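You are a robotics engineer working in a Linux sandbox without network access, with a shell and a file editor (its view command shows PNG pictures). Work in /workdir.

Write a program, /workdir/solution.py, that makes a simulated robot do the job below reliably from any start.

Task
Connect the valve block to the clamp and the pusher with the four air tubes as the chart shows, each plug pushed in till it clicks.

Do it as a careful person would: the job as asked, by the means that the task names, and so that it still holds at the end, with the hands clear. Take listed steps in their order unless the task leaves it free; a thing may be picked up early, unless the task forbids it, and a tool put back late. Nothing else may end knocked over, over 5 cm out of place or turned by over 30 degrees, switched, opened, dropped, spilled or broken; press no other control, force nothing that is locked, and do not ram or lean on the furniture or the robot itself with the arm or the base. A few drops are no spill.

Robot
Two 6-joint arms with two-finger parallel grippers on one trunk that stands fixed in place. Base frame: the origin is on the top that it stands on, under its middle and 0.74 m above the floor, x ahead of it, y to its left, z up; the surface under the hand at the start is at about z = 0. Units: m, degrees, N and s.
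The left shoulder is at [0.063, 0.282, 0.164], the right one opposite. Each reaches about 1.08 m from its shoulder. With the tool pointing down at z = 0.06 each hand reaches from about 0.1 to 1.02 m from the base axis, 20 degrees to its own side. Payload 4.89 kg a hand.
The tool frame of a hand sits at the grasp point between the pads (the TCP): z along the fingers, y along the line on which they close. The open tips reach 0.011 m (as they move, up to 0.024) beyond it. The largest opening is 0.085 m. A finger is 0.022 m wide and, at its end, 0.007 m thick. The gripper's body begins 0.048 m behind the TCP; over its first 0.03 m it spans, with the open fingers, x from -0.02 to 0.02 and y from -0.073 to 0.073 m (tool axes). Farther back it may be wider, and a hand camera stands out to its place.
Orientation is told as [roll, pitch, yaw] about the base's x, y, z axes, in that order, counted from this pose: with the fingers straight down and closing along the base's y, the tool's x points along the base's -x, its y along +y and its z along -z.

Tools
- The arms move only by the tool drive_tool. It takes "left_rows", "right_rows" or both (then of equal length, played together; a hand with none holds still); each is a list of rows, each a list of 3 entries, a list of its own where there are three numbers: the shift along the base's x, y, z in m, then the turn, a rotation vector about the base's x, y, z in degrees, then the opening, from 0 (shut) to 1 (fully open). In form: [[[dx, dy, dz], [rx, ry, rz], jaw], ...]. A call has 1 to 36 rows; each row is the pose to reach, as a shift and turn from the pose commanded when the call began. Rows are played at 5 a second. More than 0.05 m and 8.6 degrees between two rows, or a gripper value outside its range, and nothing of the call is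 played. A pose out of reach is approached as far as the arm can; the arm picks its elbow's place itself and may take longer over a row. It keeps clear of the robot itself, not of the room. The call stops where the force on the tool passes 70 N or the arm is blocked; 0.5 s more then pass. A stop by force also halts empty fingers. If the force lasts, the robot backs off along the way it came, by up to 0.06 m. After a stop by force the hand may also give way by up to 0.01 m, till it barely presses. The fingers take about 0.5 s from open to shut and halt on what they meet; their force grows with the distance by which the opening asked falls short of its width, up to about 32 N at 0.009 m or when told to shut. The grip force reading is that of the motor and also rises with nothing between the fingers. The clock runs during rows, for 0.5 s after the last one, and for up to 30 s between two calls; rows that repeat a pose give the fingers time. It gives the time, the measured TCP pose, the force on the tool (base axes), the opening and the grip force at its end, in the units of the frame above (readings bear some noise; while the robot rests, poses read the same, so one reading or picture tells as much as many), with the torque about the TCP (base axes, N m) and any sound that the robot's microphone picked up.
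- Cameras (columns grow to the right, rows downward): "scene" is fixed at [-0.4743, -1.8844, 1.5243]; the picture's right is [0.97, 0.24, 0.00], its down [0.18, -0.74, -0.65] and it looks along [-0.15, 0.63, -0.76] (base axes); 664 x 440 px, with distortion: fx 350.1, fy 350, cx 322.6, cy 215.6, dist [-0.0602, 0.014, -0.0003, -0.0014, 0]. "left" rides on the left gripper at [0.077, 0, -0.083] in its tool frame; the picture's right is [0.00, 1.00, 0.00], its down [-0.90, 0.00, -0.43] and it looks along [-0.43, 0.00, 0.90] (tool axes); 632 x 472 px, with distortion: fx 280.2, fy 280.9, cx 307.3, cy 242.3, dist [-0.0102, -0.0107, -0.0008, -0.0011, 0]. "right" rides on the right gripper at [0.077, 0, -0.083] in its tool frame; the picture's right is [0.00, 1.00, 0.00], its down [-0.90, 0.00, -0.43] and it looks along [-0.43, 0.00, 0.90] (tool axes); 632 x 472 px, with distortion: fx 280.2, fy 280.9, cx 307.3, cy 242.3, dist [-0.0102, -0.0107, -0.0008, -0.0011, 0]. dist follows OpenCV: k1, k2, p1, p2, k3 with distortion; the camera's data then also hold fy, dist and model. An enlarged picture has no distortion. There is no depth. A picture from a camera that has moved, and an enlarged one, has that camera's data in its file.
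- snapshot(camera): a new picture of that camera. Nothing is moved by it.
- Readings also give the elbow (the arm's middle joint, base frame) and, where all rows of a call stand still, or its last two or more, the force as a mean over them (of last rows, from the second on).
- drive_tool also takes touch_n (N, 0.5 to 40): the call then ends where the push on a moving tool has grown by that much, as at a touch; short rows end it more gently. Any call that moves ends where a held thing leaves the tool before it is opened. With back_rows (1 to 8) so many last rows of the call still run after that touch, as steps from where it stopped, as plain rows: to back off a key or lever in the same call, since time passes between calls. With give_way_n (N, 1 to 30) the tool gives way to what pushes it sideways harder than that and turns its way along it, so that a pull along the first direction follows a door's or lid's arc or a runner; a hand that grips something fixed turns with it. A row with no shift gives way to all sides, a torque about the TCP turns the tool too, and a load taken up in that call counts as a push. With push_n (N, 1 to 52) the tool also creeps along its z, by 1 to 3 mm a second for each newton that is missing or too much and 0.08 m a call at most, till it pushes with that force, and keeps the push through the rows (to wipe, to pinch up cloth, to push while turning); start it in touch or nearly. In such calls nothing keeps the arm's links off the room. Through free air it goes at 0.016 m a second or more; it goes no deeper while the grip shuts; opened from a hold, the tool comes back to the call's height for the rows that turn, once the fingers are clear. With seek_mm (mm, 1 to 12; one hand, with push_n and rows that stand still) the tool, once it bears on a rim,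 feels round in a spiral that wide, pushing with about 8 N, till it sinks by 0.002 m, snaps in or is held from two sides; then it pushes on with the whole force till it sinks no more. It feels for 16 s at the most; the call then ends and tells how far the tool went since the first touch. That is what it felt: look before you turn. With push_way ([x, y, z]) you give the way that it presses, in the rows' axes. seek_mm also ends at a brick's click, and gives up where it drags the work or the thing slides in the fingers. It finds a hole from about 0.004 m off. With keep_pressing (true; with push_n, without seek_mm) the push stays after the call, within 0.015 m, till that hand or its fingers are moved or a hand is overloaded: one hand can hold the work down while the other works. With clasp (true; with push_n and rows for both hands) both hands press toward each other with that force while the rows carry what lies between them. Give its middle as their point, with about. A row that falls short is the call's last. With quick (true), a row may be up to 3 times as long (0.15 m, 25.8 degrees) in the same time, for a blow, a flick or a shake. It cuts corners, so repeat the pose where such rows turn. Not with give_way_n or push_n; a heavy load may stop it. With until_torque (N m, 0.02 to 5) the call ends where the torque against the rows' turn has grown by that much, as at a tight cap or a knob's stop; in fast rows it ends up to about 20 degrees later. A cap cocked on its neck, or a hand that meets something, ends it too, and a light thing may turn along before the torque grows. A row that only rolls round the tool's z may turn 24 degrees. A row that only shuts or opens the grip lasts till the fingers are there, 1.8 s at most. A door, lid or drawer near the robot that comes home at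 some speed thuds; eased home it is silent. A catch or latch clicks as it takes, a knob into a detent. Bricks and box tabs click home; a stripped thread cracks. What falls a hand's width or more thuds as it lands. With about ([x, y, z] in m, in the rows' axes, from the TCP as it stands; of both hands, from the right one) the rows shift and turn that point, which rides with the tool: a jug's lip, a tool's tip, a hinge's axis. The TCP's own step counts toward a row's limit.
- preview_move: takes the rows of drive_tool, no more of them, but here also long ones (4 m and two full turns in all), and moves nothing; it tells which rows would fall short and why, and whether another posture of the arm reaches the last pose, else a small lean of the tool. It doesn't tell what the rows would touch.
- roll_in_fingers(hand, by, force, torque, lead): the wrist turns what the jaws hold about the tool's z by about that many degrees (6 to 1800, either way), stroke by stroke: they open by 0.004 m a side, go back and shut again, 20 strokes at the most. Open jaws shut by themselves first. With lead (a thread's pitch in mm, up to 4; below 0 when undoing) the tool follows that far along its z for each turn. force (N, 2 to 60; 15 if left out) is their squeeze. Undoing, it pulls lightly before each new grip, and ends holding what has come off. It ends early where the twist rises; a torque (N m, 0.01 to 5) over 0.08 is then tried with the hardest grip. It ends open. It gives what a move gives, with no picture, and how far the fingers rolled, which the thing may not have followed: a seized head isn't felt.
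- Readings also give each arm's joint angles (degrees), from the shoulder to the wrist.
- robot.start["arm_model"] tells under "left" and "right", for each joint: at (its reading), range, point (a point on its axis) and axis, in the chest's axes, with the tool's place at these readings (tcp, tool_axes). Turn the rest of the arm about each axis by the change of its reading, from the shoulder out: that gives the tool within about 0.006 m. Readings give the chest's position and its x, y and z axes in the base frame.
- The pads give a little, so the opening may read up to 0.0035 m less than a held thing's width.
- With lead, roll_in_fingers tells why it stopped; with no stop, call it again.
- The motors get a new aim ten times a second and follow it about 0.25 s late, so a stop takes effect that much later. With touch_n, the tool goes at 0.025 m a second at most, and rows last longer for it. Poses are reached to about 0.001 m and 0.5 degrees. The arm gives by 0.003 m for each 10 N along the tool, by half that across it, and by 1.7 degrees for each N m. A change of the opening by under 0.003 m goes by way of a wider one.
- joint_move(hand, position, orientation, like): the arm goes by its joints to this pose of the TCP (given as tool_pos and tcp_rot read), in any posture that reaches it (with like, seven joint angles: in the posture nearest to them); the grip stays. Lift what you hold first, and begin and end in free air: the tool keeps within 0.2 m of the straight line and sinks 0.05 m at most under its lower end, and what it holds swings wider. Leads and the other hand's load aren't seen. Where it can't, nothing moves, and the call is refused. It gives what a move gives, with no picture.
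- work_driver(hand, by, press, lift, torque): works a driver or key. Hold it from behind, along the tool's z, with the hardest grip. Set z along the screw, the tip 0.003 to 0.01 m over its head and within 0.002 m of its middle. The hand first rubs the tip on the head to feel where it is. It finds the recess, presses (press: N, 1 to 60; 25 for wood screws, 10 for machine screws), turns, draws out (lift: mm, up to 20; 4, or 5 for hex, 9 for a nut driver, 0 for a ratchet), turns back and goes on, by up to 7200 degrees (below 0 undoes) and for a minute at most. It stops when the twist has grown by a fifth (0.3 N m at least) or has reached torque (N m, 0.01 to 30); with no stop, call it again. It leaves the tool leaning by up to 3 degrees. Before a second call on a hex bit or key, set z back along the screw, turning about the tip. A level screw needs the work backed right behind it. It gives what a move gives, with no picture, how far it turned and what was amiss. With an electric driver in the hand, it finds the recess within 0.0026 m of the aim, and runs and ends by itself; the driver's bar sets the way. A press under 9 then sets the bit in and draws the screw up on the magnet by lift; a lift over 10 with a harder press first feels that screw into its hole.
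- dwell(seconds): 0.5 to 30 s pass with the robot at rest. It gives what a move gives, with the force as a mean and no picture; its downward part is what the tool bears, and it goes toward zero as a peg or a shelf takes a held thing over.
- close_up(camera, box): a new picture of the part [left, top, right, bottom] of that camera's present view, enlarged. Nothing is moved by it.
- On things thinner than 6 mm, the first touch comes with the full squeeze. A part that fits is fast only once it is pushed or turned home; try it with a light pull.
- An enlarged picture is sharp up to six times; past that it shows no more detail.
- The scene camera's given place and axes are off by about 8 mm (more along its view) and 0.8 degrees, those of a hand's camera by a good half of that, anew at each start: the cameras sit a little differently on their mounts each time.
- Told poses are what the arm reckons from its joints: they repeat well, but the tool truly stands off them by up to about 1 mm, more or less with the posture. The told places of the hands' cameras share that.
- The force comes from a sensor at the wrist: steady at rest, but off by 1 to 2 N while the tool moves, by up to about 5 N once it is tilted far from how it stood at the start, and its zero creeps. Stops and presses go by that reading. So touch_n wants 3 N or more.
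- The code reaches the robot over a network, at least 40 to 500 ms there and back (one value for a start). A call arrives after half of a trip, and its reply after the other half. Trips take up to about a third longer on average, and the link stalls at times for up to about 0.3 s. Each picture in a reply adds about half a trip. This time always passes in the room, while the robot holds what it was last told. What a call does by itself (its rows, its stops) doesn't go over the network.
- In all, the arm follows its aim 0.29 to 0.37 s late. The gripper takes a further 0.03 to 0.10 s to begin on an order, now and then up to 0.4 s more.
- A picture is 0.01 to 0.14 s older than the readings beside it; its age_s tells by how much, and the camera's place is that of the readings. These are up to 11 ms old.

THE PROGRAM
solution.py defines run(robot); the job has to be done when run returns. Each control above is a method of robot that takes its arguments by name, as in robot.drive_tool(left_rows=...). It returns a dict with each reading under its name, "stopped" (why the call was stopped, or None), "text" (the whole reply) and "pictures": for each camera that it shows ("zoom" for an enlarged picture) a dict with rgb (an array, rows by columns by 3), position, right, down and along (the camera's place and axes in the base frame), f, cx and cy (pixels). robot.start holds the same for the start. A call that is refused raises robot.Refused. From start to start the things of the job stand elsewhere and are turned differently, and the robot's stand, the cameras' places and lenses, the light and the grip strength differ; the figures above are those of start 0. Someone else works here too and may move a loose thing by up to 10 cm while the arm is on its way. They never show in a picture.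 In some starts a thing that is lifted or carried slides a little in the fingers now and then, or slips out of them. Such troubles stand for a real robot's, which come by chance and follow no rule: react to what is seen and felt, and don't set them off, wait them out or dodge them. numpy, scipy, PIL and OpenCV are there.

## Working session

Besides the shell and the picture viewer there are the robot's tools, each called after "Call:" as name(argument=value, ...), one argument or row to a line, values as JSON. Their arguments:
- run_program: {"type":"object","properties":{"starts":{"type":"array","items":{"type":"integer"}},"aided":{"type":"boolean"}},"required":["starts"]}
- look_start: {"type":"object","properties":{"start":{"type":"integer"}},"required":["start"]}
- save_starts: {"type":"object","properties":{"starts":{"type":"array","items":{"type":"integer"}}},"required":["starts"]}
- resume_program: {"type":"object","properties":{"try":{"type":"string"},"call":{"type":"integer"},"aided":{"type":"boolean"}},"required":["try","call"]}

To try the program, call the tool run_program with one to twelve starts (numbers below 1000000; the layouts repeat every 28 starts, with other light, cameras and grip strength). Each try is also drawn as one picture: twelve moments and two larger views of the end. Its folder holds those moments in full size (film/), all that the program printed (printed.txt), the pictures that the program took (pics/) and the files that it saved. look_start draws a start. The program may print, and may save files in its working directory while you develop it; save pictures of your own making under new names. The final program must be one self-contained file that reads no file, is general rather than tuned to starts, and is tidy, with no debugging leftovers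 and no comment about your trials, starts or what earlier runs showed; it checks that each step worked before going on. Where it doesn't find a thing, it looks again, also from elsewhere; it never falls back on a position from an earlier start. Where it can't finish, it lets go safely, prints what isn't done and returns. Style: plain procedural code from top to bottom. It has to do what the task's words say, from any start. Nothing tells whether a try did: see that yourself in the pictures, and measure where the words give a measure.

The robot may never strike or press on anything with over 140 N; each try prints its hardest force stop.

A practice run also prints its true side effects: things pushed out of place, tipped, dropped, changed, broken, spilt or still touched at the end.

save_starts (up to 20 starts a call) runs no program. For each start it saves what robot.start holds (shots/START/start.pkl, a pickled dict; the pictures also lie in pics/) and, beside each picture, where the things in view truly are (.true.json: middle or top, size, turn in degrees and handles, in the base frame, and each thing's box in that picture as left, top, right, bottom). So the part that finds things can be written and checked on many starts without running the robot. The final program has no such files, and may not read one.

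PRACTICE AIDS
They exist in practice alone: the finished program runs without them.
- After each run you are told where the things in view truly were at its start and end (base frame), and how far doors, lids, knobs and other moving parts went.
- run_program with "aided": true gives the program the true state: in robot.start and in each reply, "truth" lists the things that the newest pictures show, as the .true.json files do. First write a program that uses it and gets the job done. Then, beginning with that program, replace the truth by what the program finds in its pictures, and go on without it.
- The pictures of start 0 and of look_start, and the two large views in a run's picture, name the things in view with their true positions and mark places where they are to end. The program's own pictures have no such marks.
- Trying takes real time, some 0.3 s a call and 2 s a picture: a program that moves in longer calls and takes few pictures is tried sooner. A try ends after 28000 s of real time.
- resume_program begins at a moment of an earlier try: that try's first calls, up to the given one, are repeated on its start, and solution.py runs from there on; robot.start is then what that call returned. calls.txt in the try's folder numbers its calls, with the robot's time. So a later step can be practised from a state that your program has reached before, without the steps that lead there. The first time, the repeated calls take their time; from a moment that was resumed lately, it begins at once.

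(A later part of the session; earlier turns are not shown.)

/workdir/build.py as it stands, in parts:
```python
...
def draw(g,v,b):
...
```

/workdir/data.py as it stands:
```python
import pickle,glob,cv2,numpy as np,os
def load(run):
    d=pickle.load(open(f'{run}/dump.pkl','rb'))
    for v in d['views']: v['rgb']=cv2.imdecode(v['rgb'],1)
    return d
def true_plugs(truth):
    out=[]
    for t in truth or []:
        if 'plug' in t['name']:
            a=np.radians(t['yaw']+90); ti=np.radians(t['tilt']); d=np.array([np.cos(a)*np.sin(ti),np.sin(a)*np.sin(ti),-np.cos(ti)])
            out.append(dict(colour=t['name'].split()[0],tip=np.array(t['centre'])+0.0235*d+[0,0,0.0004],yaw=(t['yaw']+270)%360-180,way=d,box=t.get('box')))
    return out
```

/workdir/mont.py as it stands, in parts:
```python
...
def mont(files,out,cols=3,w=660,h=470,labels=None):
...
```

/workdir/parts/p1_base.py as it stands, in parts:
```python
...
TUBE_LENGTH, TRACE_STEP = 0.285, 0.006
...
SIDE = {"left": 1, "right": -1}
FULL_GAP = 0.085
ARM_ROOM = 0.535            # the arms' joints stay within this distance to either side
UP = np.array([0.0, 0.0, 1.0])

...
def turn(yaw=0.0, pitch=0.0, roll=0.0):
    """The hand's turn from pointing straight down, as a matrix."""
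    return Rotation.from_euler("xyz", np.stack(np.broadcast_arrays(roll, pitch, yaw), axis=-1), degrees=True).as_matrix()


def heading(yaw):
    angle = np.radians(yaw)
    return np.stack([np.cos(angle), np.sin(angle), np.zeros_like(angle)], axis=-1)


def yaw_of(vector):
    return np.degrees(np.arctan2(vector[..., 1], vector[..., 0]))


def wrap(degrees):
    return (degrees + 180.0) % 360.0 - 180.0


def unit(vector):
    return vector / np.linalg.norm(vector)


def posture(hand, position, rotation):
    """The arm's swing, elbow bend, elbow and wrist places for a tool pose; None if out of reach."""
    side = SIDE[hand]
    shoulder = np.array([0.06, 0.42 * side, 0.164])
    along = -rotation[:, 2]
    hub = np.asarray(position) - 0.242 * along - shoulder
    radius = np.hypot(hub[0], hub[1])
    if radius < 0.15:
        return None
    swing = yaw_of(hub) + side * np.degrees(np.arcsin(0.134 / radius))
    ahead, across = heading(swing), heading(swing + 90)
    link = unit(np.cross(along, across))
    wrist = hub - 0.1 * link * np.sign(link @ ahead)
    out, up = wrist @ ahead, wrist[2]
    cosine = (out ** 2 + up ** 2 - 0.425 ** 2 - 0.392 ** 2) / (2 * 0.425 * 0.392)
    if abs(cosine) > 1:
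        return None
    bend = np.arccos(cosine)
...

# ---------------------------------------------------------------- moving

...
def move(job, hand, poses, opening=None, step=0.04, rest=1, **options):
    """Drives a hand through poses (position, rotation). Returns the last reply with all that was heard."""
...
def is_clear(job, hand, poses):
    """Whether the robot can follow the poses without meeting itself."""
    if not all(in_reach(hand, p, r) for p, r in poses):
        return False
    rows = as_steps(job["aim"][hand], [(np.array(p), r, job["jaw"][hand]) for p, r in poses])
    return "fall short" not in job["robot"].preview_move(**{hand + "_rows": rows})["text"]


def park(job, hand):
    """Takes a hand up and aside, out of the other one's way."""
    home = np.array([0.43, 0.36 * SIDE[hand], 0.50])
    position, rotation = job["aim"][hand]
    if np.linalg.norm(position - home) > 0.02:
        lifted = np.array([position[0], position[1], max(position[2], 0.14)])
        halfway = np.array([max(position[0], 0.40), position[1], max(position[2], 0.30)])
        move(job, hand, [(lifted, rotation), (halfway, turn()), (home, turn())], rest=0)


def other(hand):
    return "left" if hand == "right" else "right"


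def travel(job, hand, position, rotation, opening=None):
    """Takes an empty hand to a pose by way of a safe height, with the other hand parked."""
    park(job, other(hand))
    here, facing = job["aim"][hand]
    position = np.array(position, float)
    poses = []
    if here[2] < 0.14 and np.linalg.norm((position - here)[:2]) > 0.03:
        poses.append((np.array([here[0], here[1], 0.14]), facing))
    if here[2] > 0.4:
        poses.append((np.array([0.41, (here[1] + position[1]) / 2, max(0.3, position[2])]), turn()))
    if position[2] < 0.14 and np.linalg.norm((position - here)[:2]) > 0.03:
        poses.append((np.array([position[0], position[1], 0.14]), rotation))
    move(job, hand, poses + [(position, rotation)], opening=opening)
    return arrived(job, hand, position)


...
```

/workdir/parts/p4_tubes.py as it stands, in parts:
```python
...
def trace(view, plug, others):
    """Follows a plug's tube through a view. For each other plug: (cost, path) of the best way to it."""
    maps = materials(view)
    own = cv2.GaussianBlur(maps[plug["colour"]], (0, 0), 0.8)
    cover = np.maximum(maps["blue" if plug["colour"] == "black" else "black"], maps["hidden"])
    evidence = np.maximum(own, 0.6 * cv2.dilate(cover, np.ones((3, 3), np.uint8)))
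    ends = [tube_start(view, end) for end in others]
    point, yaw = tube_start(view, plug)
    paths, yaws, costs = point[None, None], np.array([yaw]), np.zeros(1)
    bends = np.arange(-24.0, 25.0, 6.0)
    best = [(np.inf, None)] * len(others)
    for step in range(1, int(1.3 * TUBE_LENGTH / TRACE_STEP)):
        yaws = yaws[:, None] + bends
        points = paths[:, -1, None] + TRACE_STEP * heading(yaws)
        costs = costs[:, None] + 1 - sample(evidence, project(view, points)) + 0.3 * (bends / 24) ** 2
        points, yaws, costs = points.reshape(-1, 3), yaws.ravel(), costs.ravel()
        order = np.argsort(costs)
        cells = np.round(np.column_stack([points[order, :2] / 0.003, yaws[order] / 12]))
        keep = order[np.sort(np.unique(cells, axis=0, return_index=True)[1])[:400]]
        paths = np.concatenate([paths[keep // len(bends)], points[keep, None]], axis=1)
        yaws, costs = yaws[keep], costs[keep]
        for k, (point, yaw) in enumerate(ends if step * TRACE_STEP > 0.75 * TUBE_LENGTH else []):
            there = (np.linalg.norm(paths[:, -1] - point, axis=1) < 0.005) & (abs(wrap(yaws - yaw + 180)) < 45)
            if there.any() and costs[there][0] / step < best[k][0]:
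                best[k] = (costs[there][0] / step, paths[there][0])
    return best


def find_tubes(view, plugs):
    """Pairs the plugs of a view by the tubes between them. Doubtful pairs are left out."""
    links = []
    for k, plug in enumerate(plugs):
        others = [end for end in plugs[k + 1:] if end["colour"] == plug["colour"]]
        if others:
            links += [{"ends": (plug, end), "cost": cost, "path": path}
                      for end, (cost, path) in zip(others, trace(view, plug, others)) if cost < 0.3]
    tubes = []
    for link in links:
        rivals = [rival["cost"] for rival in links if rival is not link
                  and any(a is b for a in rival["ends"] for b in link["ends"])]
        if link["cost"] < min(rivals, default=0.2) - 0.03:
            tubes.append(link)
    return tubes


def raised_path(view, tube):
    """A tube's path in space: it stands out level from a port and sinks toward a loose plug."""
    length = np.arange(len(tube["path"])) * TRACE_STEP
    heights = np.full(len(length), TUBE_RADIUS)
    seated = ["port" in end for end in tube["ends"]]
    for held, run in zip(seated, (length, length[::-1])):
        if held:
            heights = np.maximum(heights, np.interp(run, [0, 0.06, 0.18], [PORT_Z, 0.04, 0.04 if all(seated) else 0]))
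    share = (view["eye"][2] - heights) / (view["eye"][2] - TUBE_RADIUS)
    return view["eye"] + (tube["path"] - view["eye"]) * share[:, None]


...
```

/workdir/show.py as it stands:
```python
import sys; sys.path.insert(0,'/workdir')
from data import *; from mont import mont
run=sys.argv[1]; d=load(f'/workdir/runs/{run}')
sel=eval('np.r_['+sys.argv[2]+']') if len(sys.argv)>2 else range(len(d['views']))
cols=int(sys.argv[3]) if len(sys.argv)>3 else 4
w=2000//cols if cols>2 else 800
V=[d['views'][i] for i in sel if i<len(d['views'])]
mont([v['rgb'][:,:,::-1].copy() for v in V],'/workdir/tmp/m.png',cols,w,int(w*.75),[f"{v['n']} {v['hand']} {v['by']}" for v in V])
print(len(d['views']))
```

View /workdir/runs/014_start7/film.png

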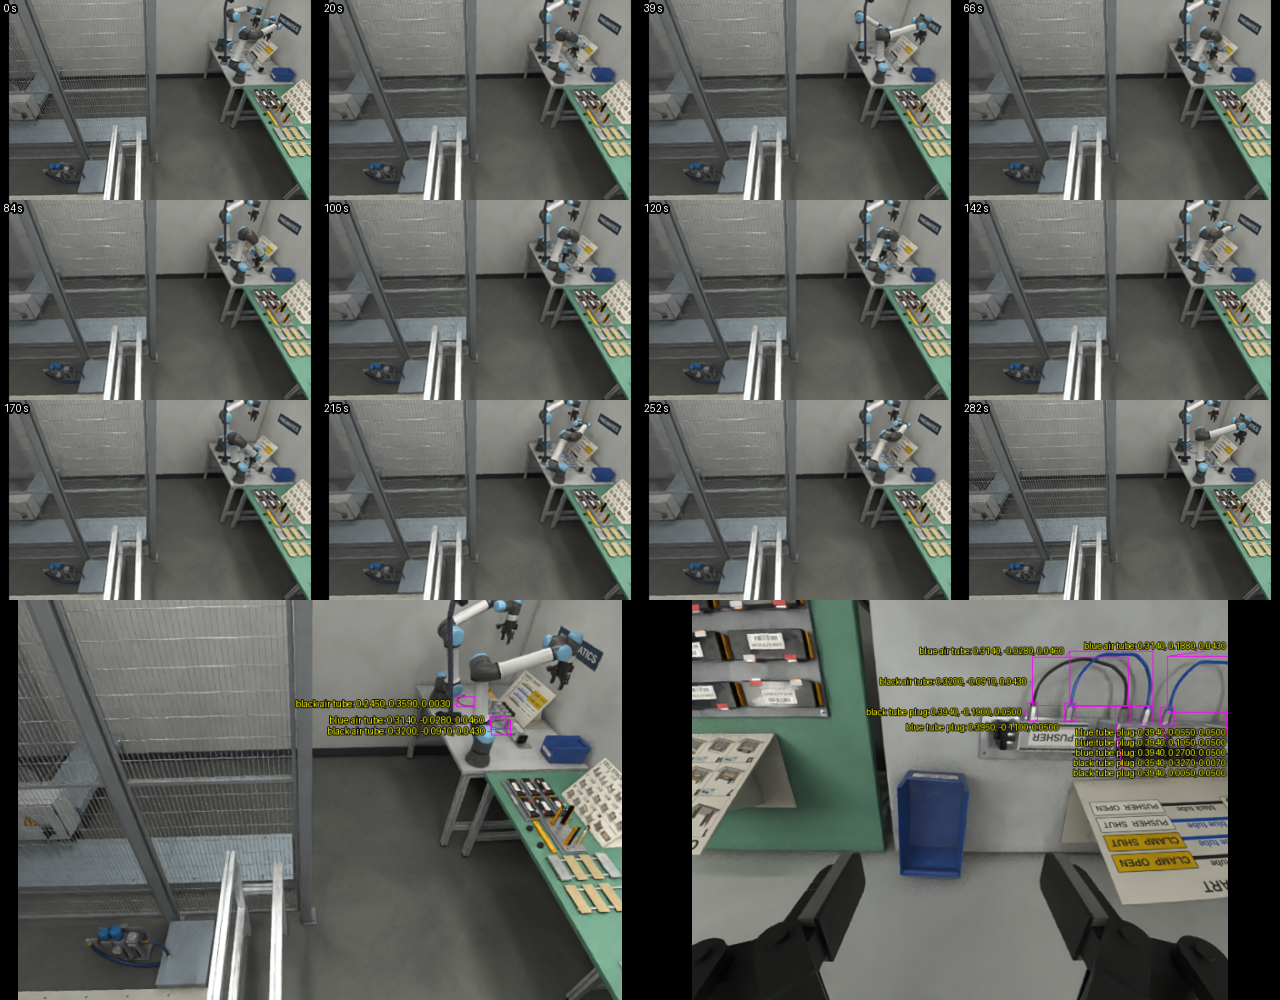

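```bash
cd /workdir && python - <<'E'
from data import *
d=load('runs/014_start7')
for v in d['views'][30:]: print(v['n'],v['hand'],v['by'],v['tool'][0].round(3))
print(d['job']['readings']); print(d['job']['aim'])
E
sed -n '150,200p' runs/014_start7/calls.txt | tr '\n' ';'
```

```text
30 right survey [0.345 0.08  0.31 ]
31 right take [ 0.27  -0.222  0.085]
32 right tip_error [0.362 0.27  0.068]
33 right survey [0.375 0.188 0.27 ]
34 right take [0.275 0.074 0.084]
35 right tip_error [0.363 0.105 0.068]
36 right survey [0.374 0.253 0.271]
37 right survey [0.375 0.253 0.27 ]
38 right survey [0.374 0.254 0.27 ]
39 right survey [0.375 0.221 0.271]
40 right survey [ 0.375 -0.06   0.269]
{'left_tool_pos': [0.4296, 0.3593, 0.5005], 'left_tcp_rot': [0.0, 0.1, 0.0], 'left_contact_force': [0.2, -0.1, -0.1], 'left_torque': [0.0, 0.05, -0.02], 'left_finger_gap': 0.0851, 'left_finger_force': 0.0, 'left_joint angles': [-11.6, -14.3, 0.0, 79.1, 64.8, 90.0, -11.6], 'left_elbow': [-0.0409, 0.3922, 0.5759], 'right_tool_pos': [0.43, -0.3601, 0.4998], 'right_tcp_rot': [0.0, -0.3, 0.3], 'right_contact_force': [0.0, 0.1, 0.4], 'right_torque': [-0.03, 0.0, -0.01], 'right_finger_gap': 0.0851, 'right_finger_force': 0.0, 'right_joint angles': [-11.8, -14.5, 0.0, 79.5, 65.2, 89.9, -12.1], 'right_elbow': [-0.0429, -0.391, 0.5749], "left joints allow a turn about the tool's z of": [160.0, -180.0], "right joints allow a turn about the tool's z of": [180.0, -160.0], 'left_mean force': [-0.14, -0.04, 0.17], 'right_mean force': [0.03, -0.29, 0.3], 'right hand out of reach, approached as far as the arm can': 'row 2 (row 2: the arm would meet the other arm; short by 0.011 m and 7.0 degrees)'}
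{'left': (array([0.43, 0.36, 0.5 ]), array([[1., 0., 0.],
       [0., 1., 0.],
       [0., 0., 1.]])), 'right': (array([ 0.43, -0.36,  0.5 ]), array([[1., 0., 0.],
       [0., 1., 0.],
       [0., 0., 1.]]))}
150 216.3 s preview_move;151 216.4 s preview_move;152 216.6 s preview_move;153 217.7 s drive_tool;154 217.8 s preview_move;155 218.9 s drive_tool;156 219.1 s preview_move;157 219.2 s preview_move;158 220.4 s drive_tool;159 220.5 s preview_move;160 221.6 s drive_tool;161 221.7 s preview_move;162 221.9 s preview_move;163 222.0 s preview_move;164 223.1 s drive_tool;165 223.3 s preview_move;166 223.4 s preview_move;167 223.6 s preview_move;168 223.7 s preview_move;169 225.1 s drive_tool;170 225.3 s preview_move;171 225.4 s preview_move;172 225.5 s preview_move;173 225.6 s preview_move;174 226.0 s preview_move;175 226.2 s preview_move;176 226.3 s preview_move;177 227.4 s drive_tool;178 227.6 s preview_move;179 227.7 s preview_move;180 228.8 s drive_tool;181 228.9 s preview_move;182 230.1 s drive_tool;183 230.2 s preview_move;184 230.3 s preview_move;185 231.4 s drive_tool;186 231.6 s preview_move;187 231.7 s preview_move;188 231.8 s preview_move;189 233.2 s drive_tool;190 233.3 s snapshot;191 235.8 s drive_tool;192 235.9 s preview_move;193 237.1 s drive_tool;194 237.2 s preview_move;195 237.3 s preview_move;196 237.4 s preview_move;197 238.6 s drive_tool;198 238.7 s preview_move;199 239.8 s drive_tool;200 240.0 s preview_move;
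```

```bash
cd /workdir && python show.py 014_start11 "26,27,30,31,34,37" 3 && python - <<'E'
import json,glob
for s in range(28):
    for f in glob.glob(f'shots/{s}/**/*.true.json',recursive=True):
        t=json.load(open(f))
        t=t if isinstance(t,list) else t.get('things',t)
        c=[x for x in t if 'bin' in x['name']]
        if c: print(s,[round(a-b,3) for a,b in zip(c[0]['centre'][:2],(0.245,-0.48))],end='; '); break
E
```

```text
70
0 [0.415, 0.508]; 1 [0.355, -0.07]; 2 [0.417, 0.581]; 3 [0.39, 0.575]; 4 [0.395, 0.647]; 5 [0.415, 0.451]; 6 [0.401, 0.466]; 7 [0.396, 0.652]; 8 [0.373, 0.455]; 9 [0.406, 0.574]; 10 [0.417, 0.338]; 11 [0.302, 0.372]; 12 [0.405, 0.03]; 13 [0.4, 0.447]; 14 [0.422, 0.611]; 15 [0.38, 0.458]; 16 [0.389, 0.556]; 17 [0.392, 0.553]; 18 [0.399, 0.575]; 19 [0.351, 0.487]; 20 [0.39, 0.466]; 21 [0.398, 0.433]; 22 [0.405, 0.423]; 23 [0.396, 0.497]; 24 [0.415, 0.555]; 25 [0.413, 0.522]; 26 [0.412, 0.474]; 27 [0.406, 0.375]; 
```

View /workdir/tmp/m.png

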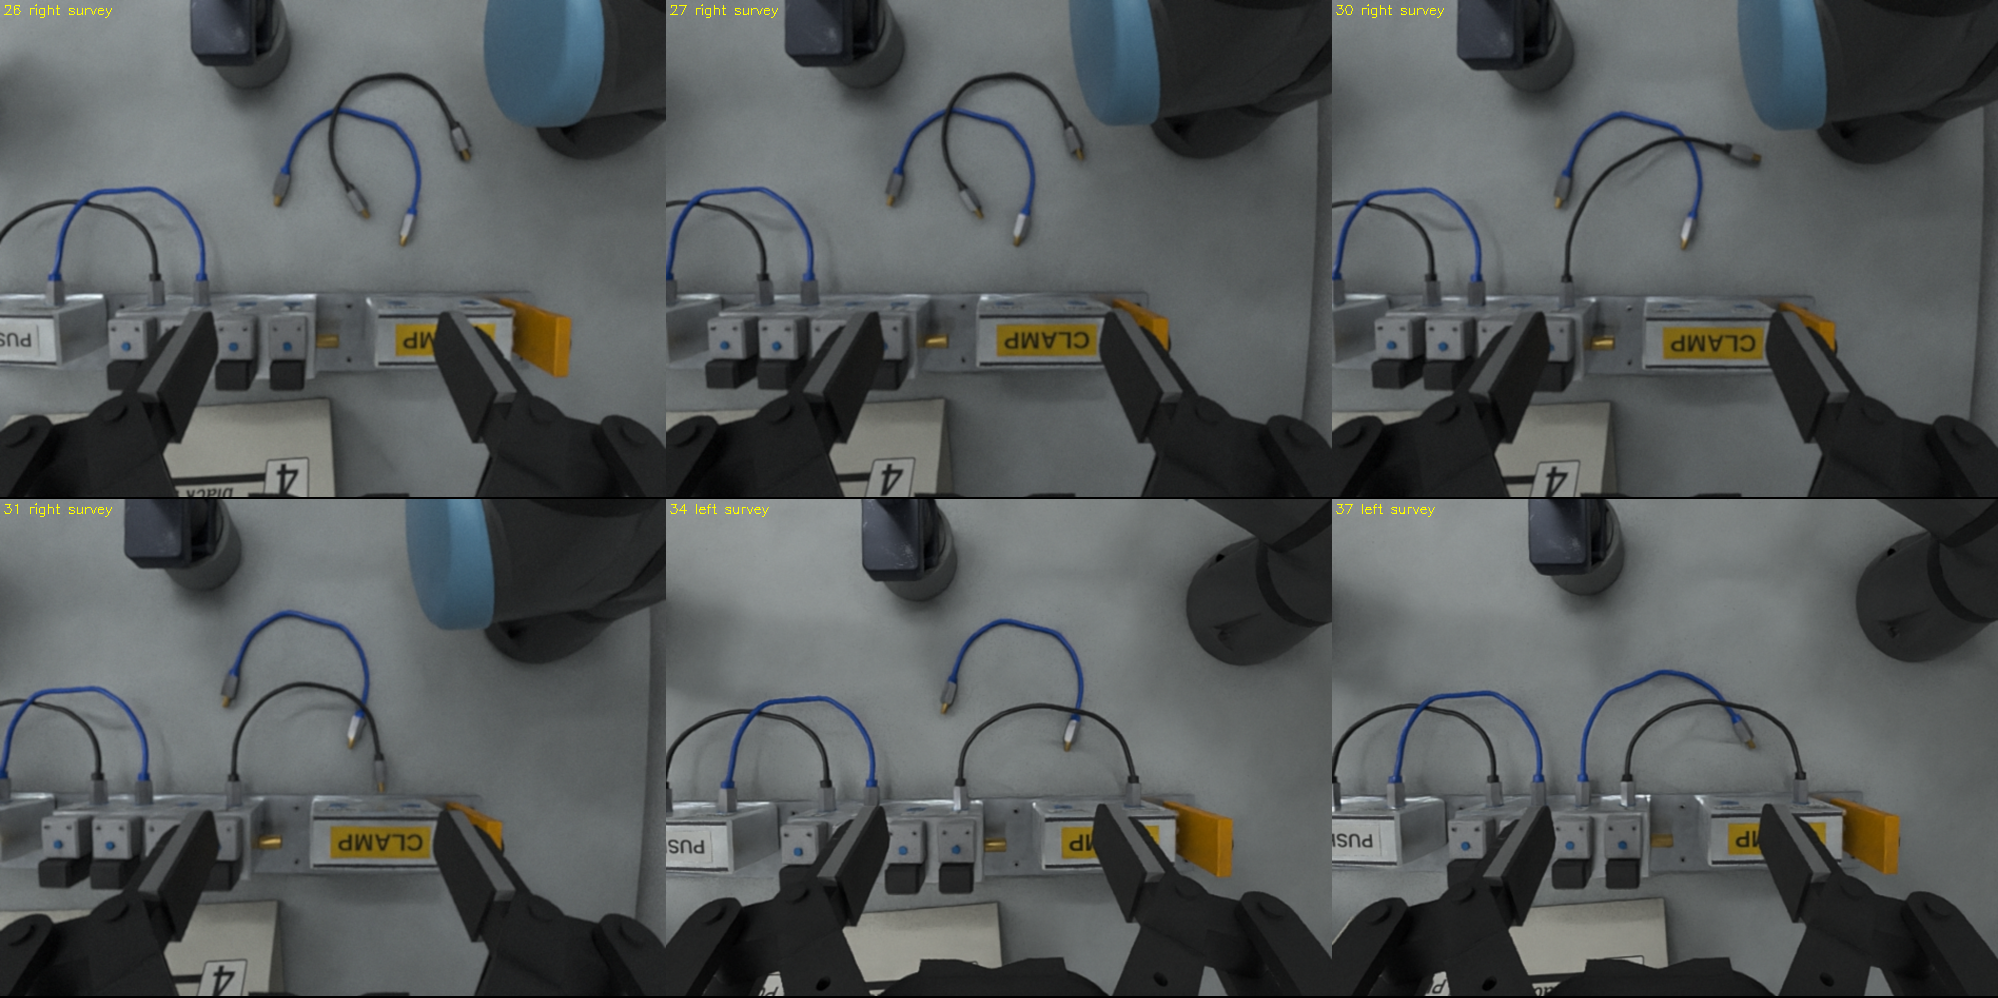

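```bash
cd /workdir && python show.py 014_start1 "13,19,20,22,26,40" 3
```

```text
64
```

View /workdir/tmp/m.png

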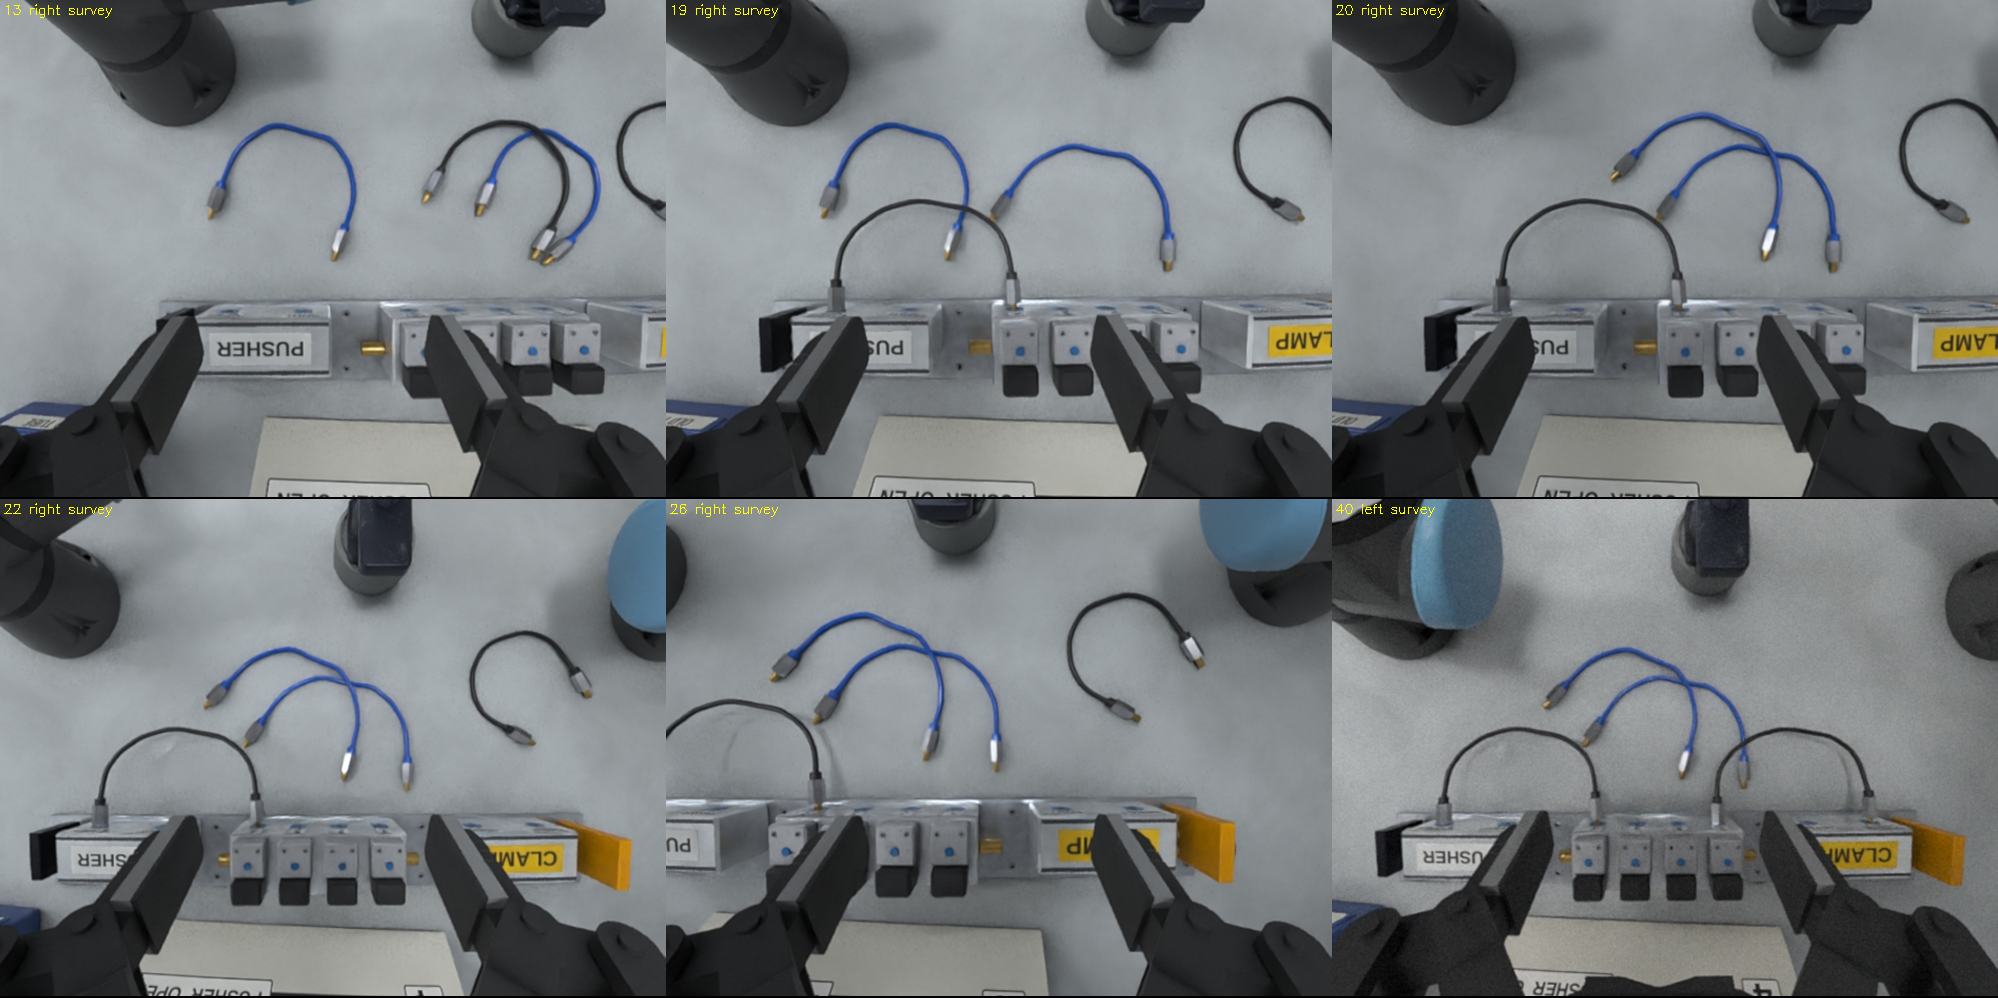

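```bash
cd /workdir && cat > tmp/f1.py <<'E'
import sys; sys.path.insert(0,'/workdir')
from data import *; from build import *
from multiprocessing import Pool
def one(run):
    g=lib(); d=load(run); out=[]
    for v in d['views']:
        if v['by']!='survey': continue
        fx=d['job']['fixture'][v['hand']]
        b=g['read_bench'](v,fx,v['seated'])
        for t in b['tubes']:
            out.append((t['seated'],len(t['path'])*6,v['eye'][2],t['cost'],np.linalg.norm(np.diff(t['path'],axis=0),axis=1).sum()))
    return out
if __name__=='__main__':
    o=np.array(sum(Pool(6).map(one,sorted(glob.glob('/workdir/runs/014_*'))),[]))
    for s in (0,1,2):
        q=o[o[:,0]==s]
        print(s,len(q),np.percentile(q[:,1],[0,2,10,50,90,98,100]),np.percentile(q[:,4],[0,2,10,50,90,98,100]).round(3),np.percentile(q[:,3],[50,90,98,100]).round(3))
E
nproc; time python tmp/f1.py
```

```text
2
0 221 [282.  282.  282.  288.  294.  297.6 300. ] [0.276 0.276 0.276 0.282 0.288 0.292 0.294] [0.029 0.046 0.064 0.081]
1 86 [288.  298.2 300.  300.  306.  307.8 312. ] [0.287 0.287 0.288 0.293 0.295 0.298 0.299] [0.023 0.042 0.059 0.063]
2 378 [318. 318. 324. 324. 330. 336. 348.] [0.279 0.283 0.284 0.287 0.291 0.293 0.296] [0.037 0.097 0.148 0.163]
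real	2m24.371s
user	4m42.273s
sys	0m1.780s
```

```bash
cd /workdir && cp -r parts tmp/parts_014 && python - <<'E'
import re
def sub(path, old, new):
    s=open(path).read(); assert s.count(old)==1,(path,old[:50],s.count(old)); open(path,'w').write(s.replace(old,new))
def between(path, first, last, new):
    s=open(path).read(); a=s.index(first); b=s.index(last,a) if last else len(s); open(path,'w').write(s[:a]+new+s[b:])
p1='parts/p1_base.py'
between(p1,'def unit(vector):','# ---------------------------------------------------------------- moving','''def unit(vector):
    return vector / np.linalg.norm(vector, axis=-1, keepdims=True)


def in_reach(hand, position, rotation):
    """Whether an arm reaches tool poses without folding up, wringing its wrist or sticking out sideways."""
    side, along = SIDE[hand], -rotation[..., 2]
    hub = position - 0.242 * along - [0.06, 0.42 * side, 0.164]
    radius = np.hypot(hub[..., 0], hub[..., 1])
    swing = yaw_of(hub) + side * np.degrees(np.arcsin(0.134 / np.maximum(radius, 0.15)))
    ahead, link = heading(swing), unit(np.cross(along, heading(swing + 90)))
    wrist = hub - 0.1 * link * np.sign((link * ahead).sum(axis=-1, keepdims=True))
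    out, up = (wrist * ahead).sum(axis=-1), wrist[..., 2]
    bend = np.arccos(np.clip((out ** 2 + up ** 2 - UPPER_ARM ** 2 - FOREARM ** 2) / (2 * UPPER_ARM * FOREARM), -1, 1))
    rise = np.arctan2(up, out) + np.arctan2(FOREARM * np.sin(bend), UPPER_ARM + FOREARM * np.cos(bend))
    leftmost = 0.42 * side + np.maximum(ahead[..., 1] * UPPER_ARM * np.cos(rise), ahead[..., 1] * out)
    return ((radius > 0.15) & (abs(np.degrees(bend) - 90) < 68) & (leftmost < LEFT_LIMIT)
            & (abs(wrap(yaw_of(rotation[..., 0])) - swing) < 165))


''')
sub(p1,"ARM_ROOM = 0.535            # the arms' joints stay within this distance to either side\n","UPPER_ARM, FOREARM = 0.425, 0.392\nLEFT_LIMIT = 0.48           # elbow and wrist stay to the right of this, off the wall\n")
between(p1,'def park(job, hand):','def other(hand):','''def park(job, hand):
    """Takes a hand up and aside, out of the other one's way."""
    side = SIDE[hand]
    home = np.array([0.37, 0.37 * side, 0.62])
    position, rotation = job["aim"][hand]
    if np.linalg.norm(position - home) > 0.02:
        lifted = np.array([position[0], position[1], max(position[2], 0.14)])
        halfway = np.array([0.40, side * max(side * position[1], 0.05), max(position[2], 0.30)])
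        move(job, hand, [(lifted, rotation), (halfway, turn()), (home, turn())], step=0.048, rest=0)


''')
sub(p1,'''        poses.append((np.array([0.41, (here[1] + position[1]) / 2, max(0.3, position[2])]), turn()))''',
'''        middle = SIDE[hand] * max(SIDE[hand] * (here[1] + position[1]) / 2, 0.05)
        poses.append((np.array([0.41, middle, max(0.3, position[2])]), turn()))''')
sub(p1,'''    move(job, hand, poses + [(position, rotation)], opening=opening)''','''    move(job, hand, poses + [(position, rotation)], opening=opening, step=0.045)''')
sub(p1,'''    if not all(in_reach(hand, p, r) for p, r in poses):''','''    if not all(in_reach(hand, np.array(p), r) for p, r in poses):''')

p4='parts/p4_tubes.py'
sub(p4,'''    best = [(np.inf, None)] * len(others)
''','''    best = [(np.inf, None)] * len(others)
    heights = np.array([(0.0, 0.015, 0.04)[("port" in plug) + ("port" in end)] for end in others])
    lengths = TUBE_LENGTH * view["eye"][2] / (view["eye"][2] - heights)
''')
sub(p4,'''            if there.any() and costs[there][0] / step < best[k][0]:
                best[k] = (costs[there][0] / step, paths[there][0])
''','''            if there.any():
                cost = costs[there][0] / step + 3 * max(0, abs(step * TRACE_STEP - lengths[k]) - 0.012)
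                best[k] = min(best[k], (cost, paths[there][0]), key=lambda found: found[0])
''')
between(p4,'def find_tubes(view, plugs):','def raised_path','''def find_tubes(view, plugs):
    """Pairs the plugs of a view by the tubes between them, such that the pairs fit best all told."""
    tubes = []
    for colour in ("blue", "black"):
        alike, links = [plug for plug in plugs if plug["colour"] == colour], []
        for k, plug in enumerate(alike[:-1]):
            links += [{"ends": (plug, end), "cost": cost, "path": path}
                      for end, (cost, path) in zip(alike[k + 1:], trace(view, plug, alike[k + 1:])) if cost < 0.2]
        choices = [choice for count in range(3) for choice in itertools.combinations(links, count)
                   if len({id(end) for link in choice for end in link["ends"]}) == 2 * count]
        tubes += min(choices, key=lambda choice: sum(link["cost"] - 0.2 for link in choice))
    return tubes


''')
E
cat > tmp/f2.py <<'E'
import sys; sys.path.insert(0,'/workdir')
from data import *; from build import *; from mont import mont
g=lib(); ims=[];labs=[]
for a in sys.argv[1:]:
    run,ns=a.split(':'); d=load('runs/'+run)
    for n in map(int,ns.split(',')):
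        v=d['views'][n]; b=g['read_bench'](v,d['job']['fixture'][v['hand']],v['seated'])
        ims.append(draw(g,v,b)[:330]); labs.append(f'{run} {n}')
mont(ims,'tmp/m.png',3,632,330,labs)
E
python tmp/f2.py 014_start1:20,21,22,26,40 014_start0:20,21,38,39,40,41 014_start13:14
```

```text
(no output)
```

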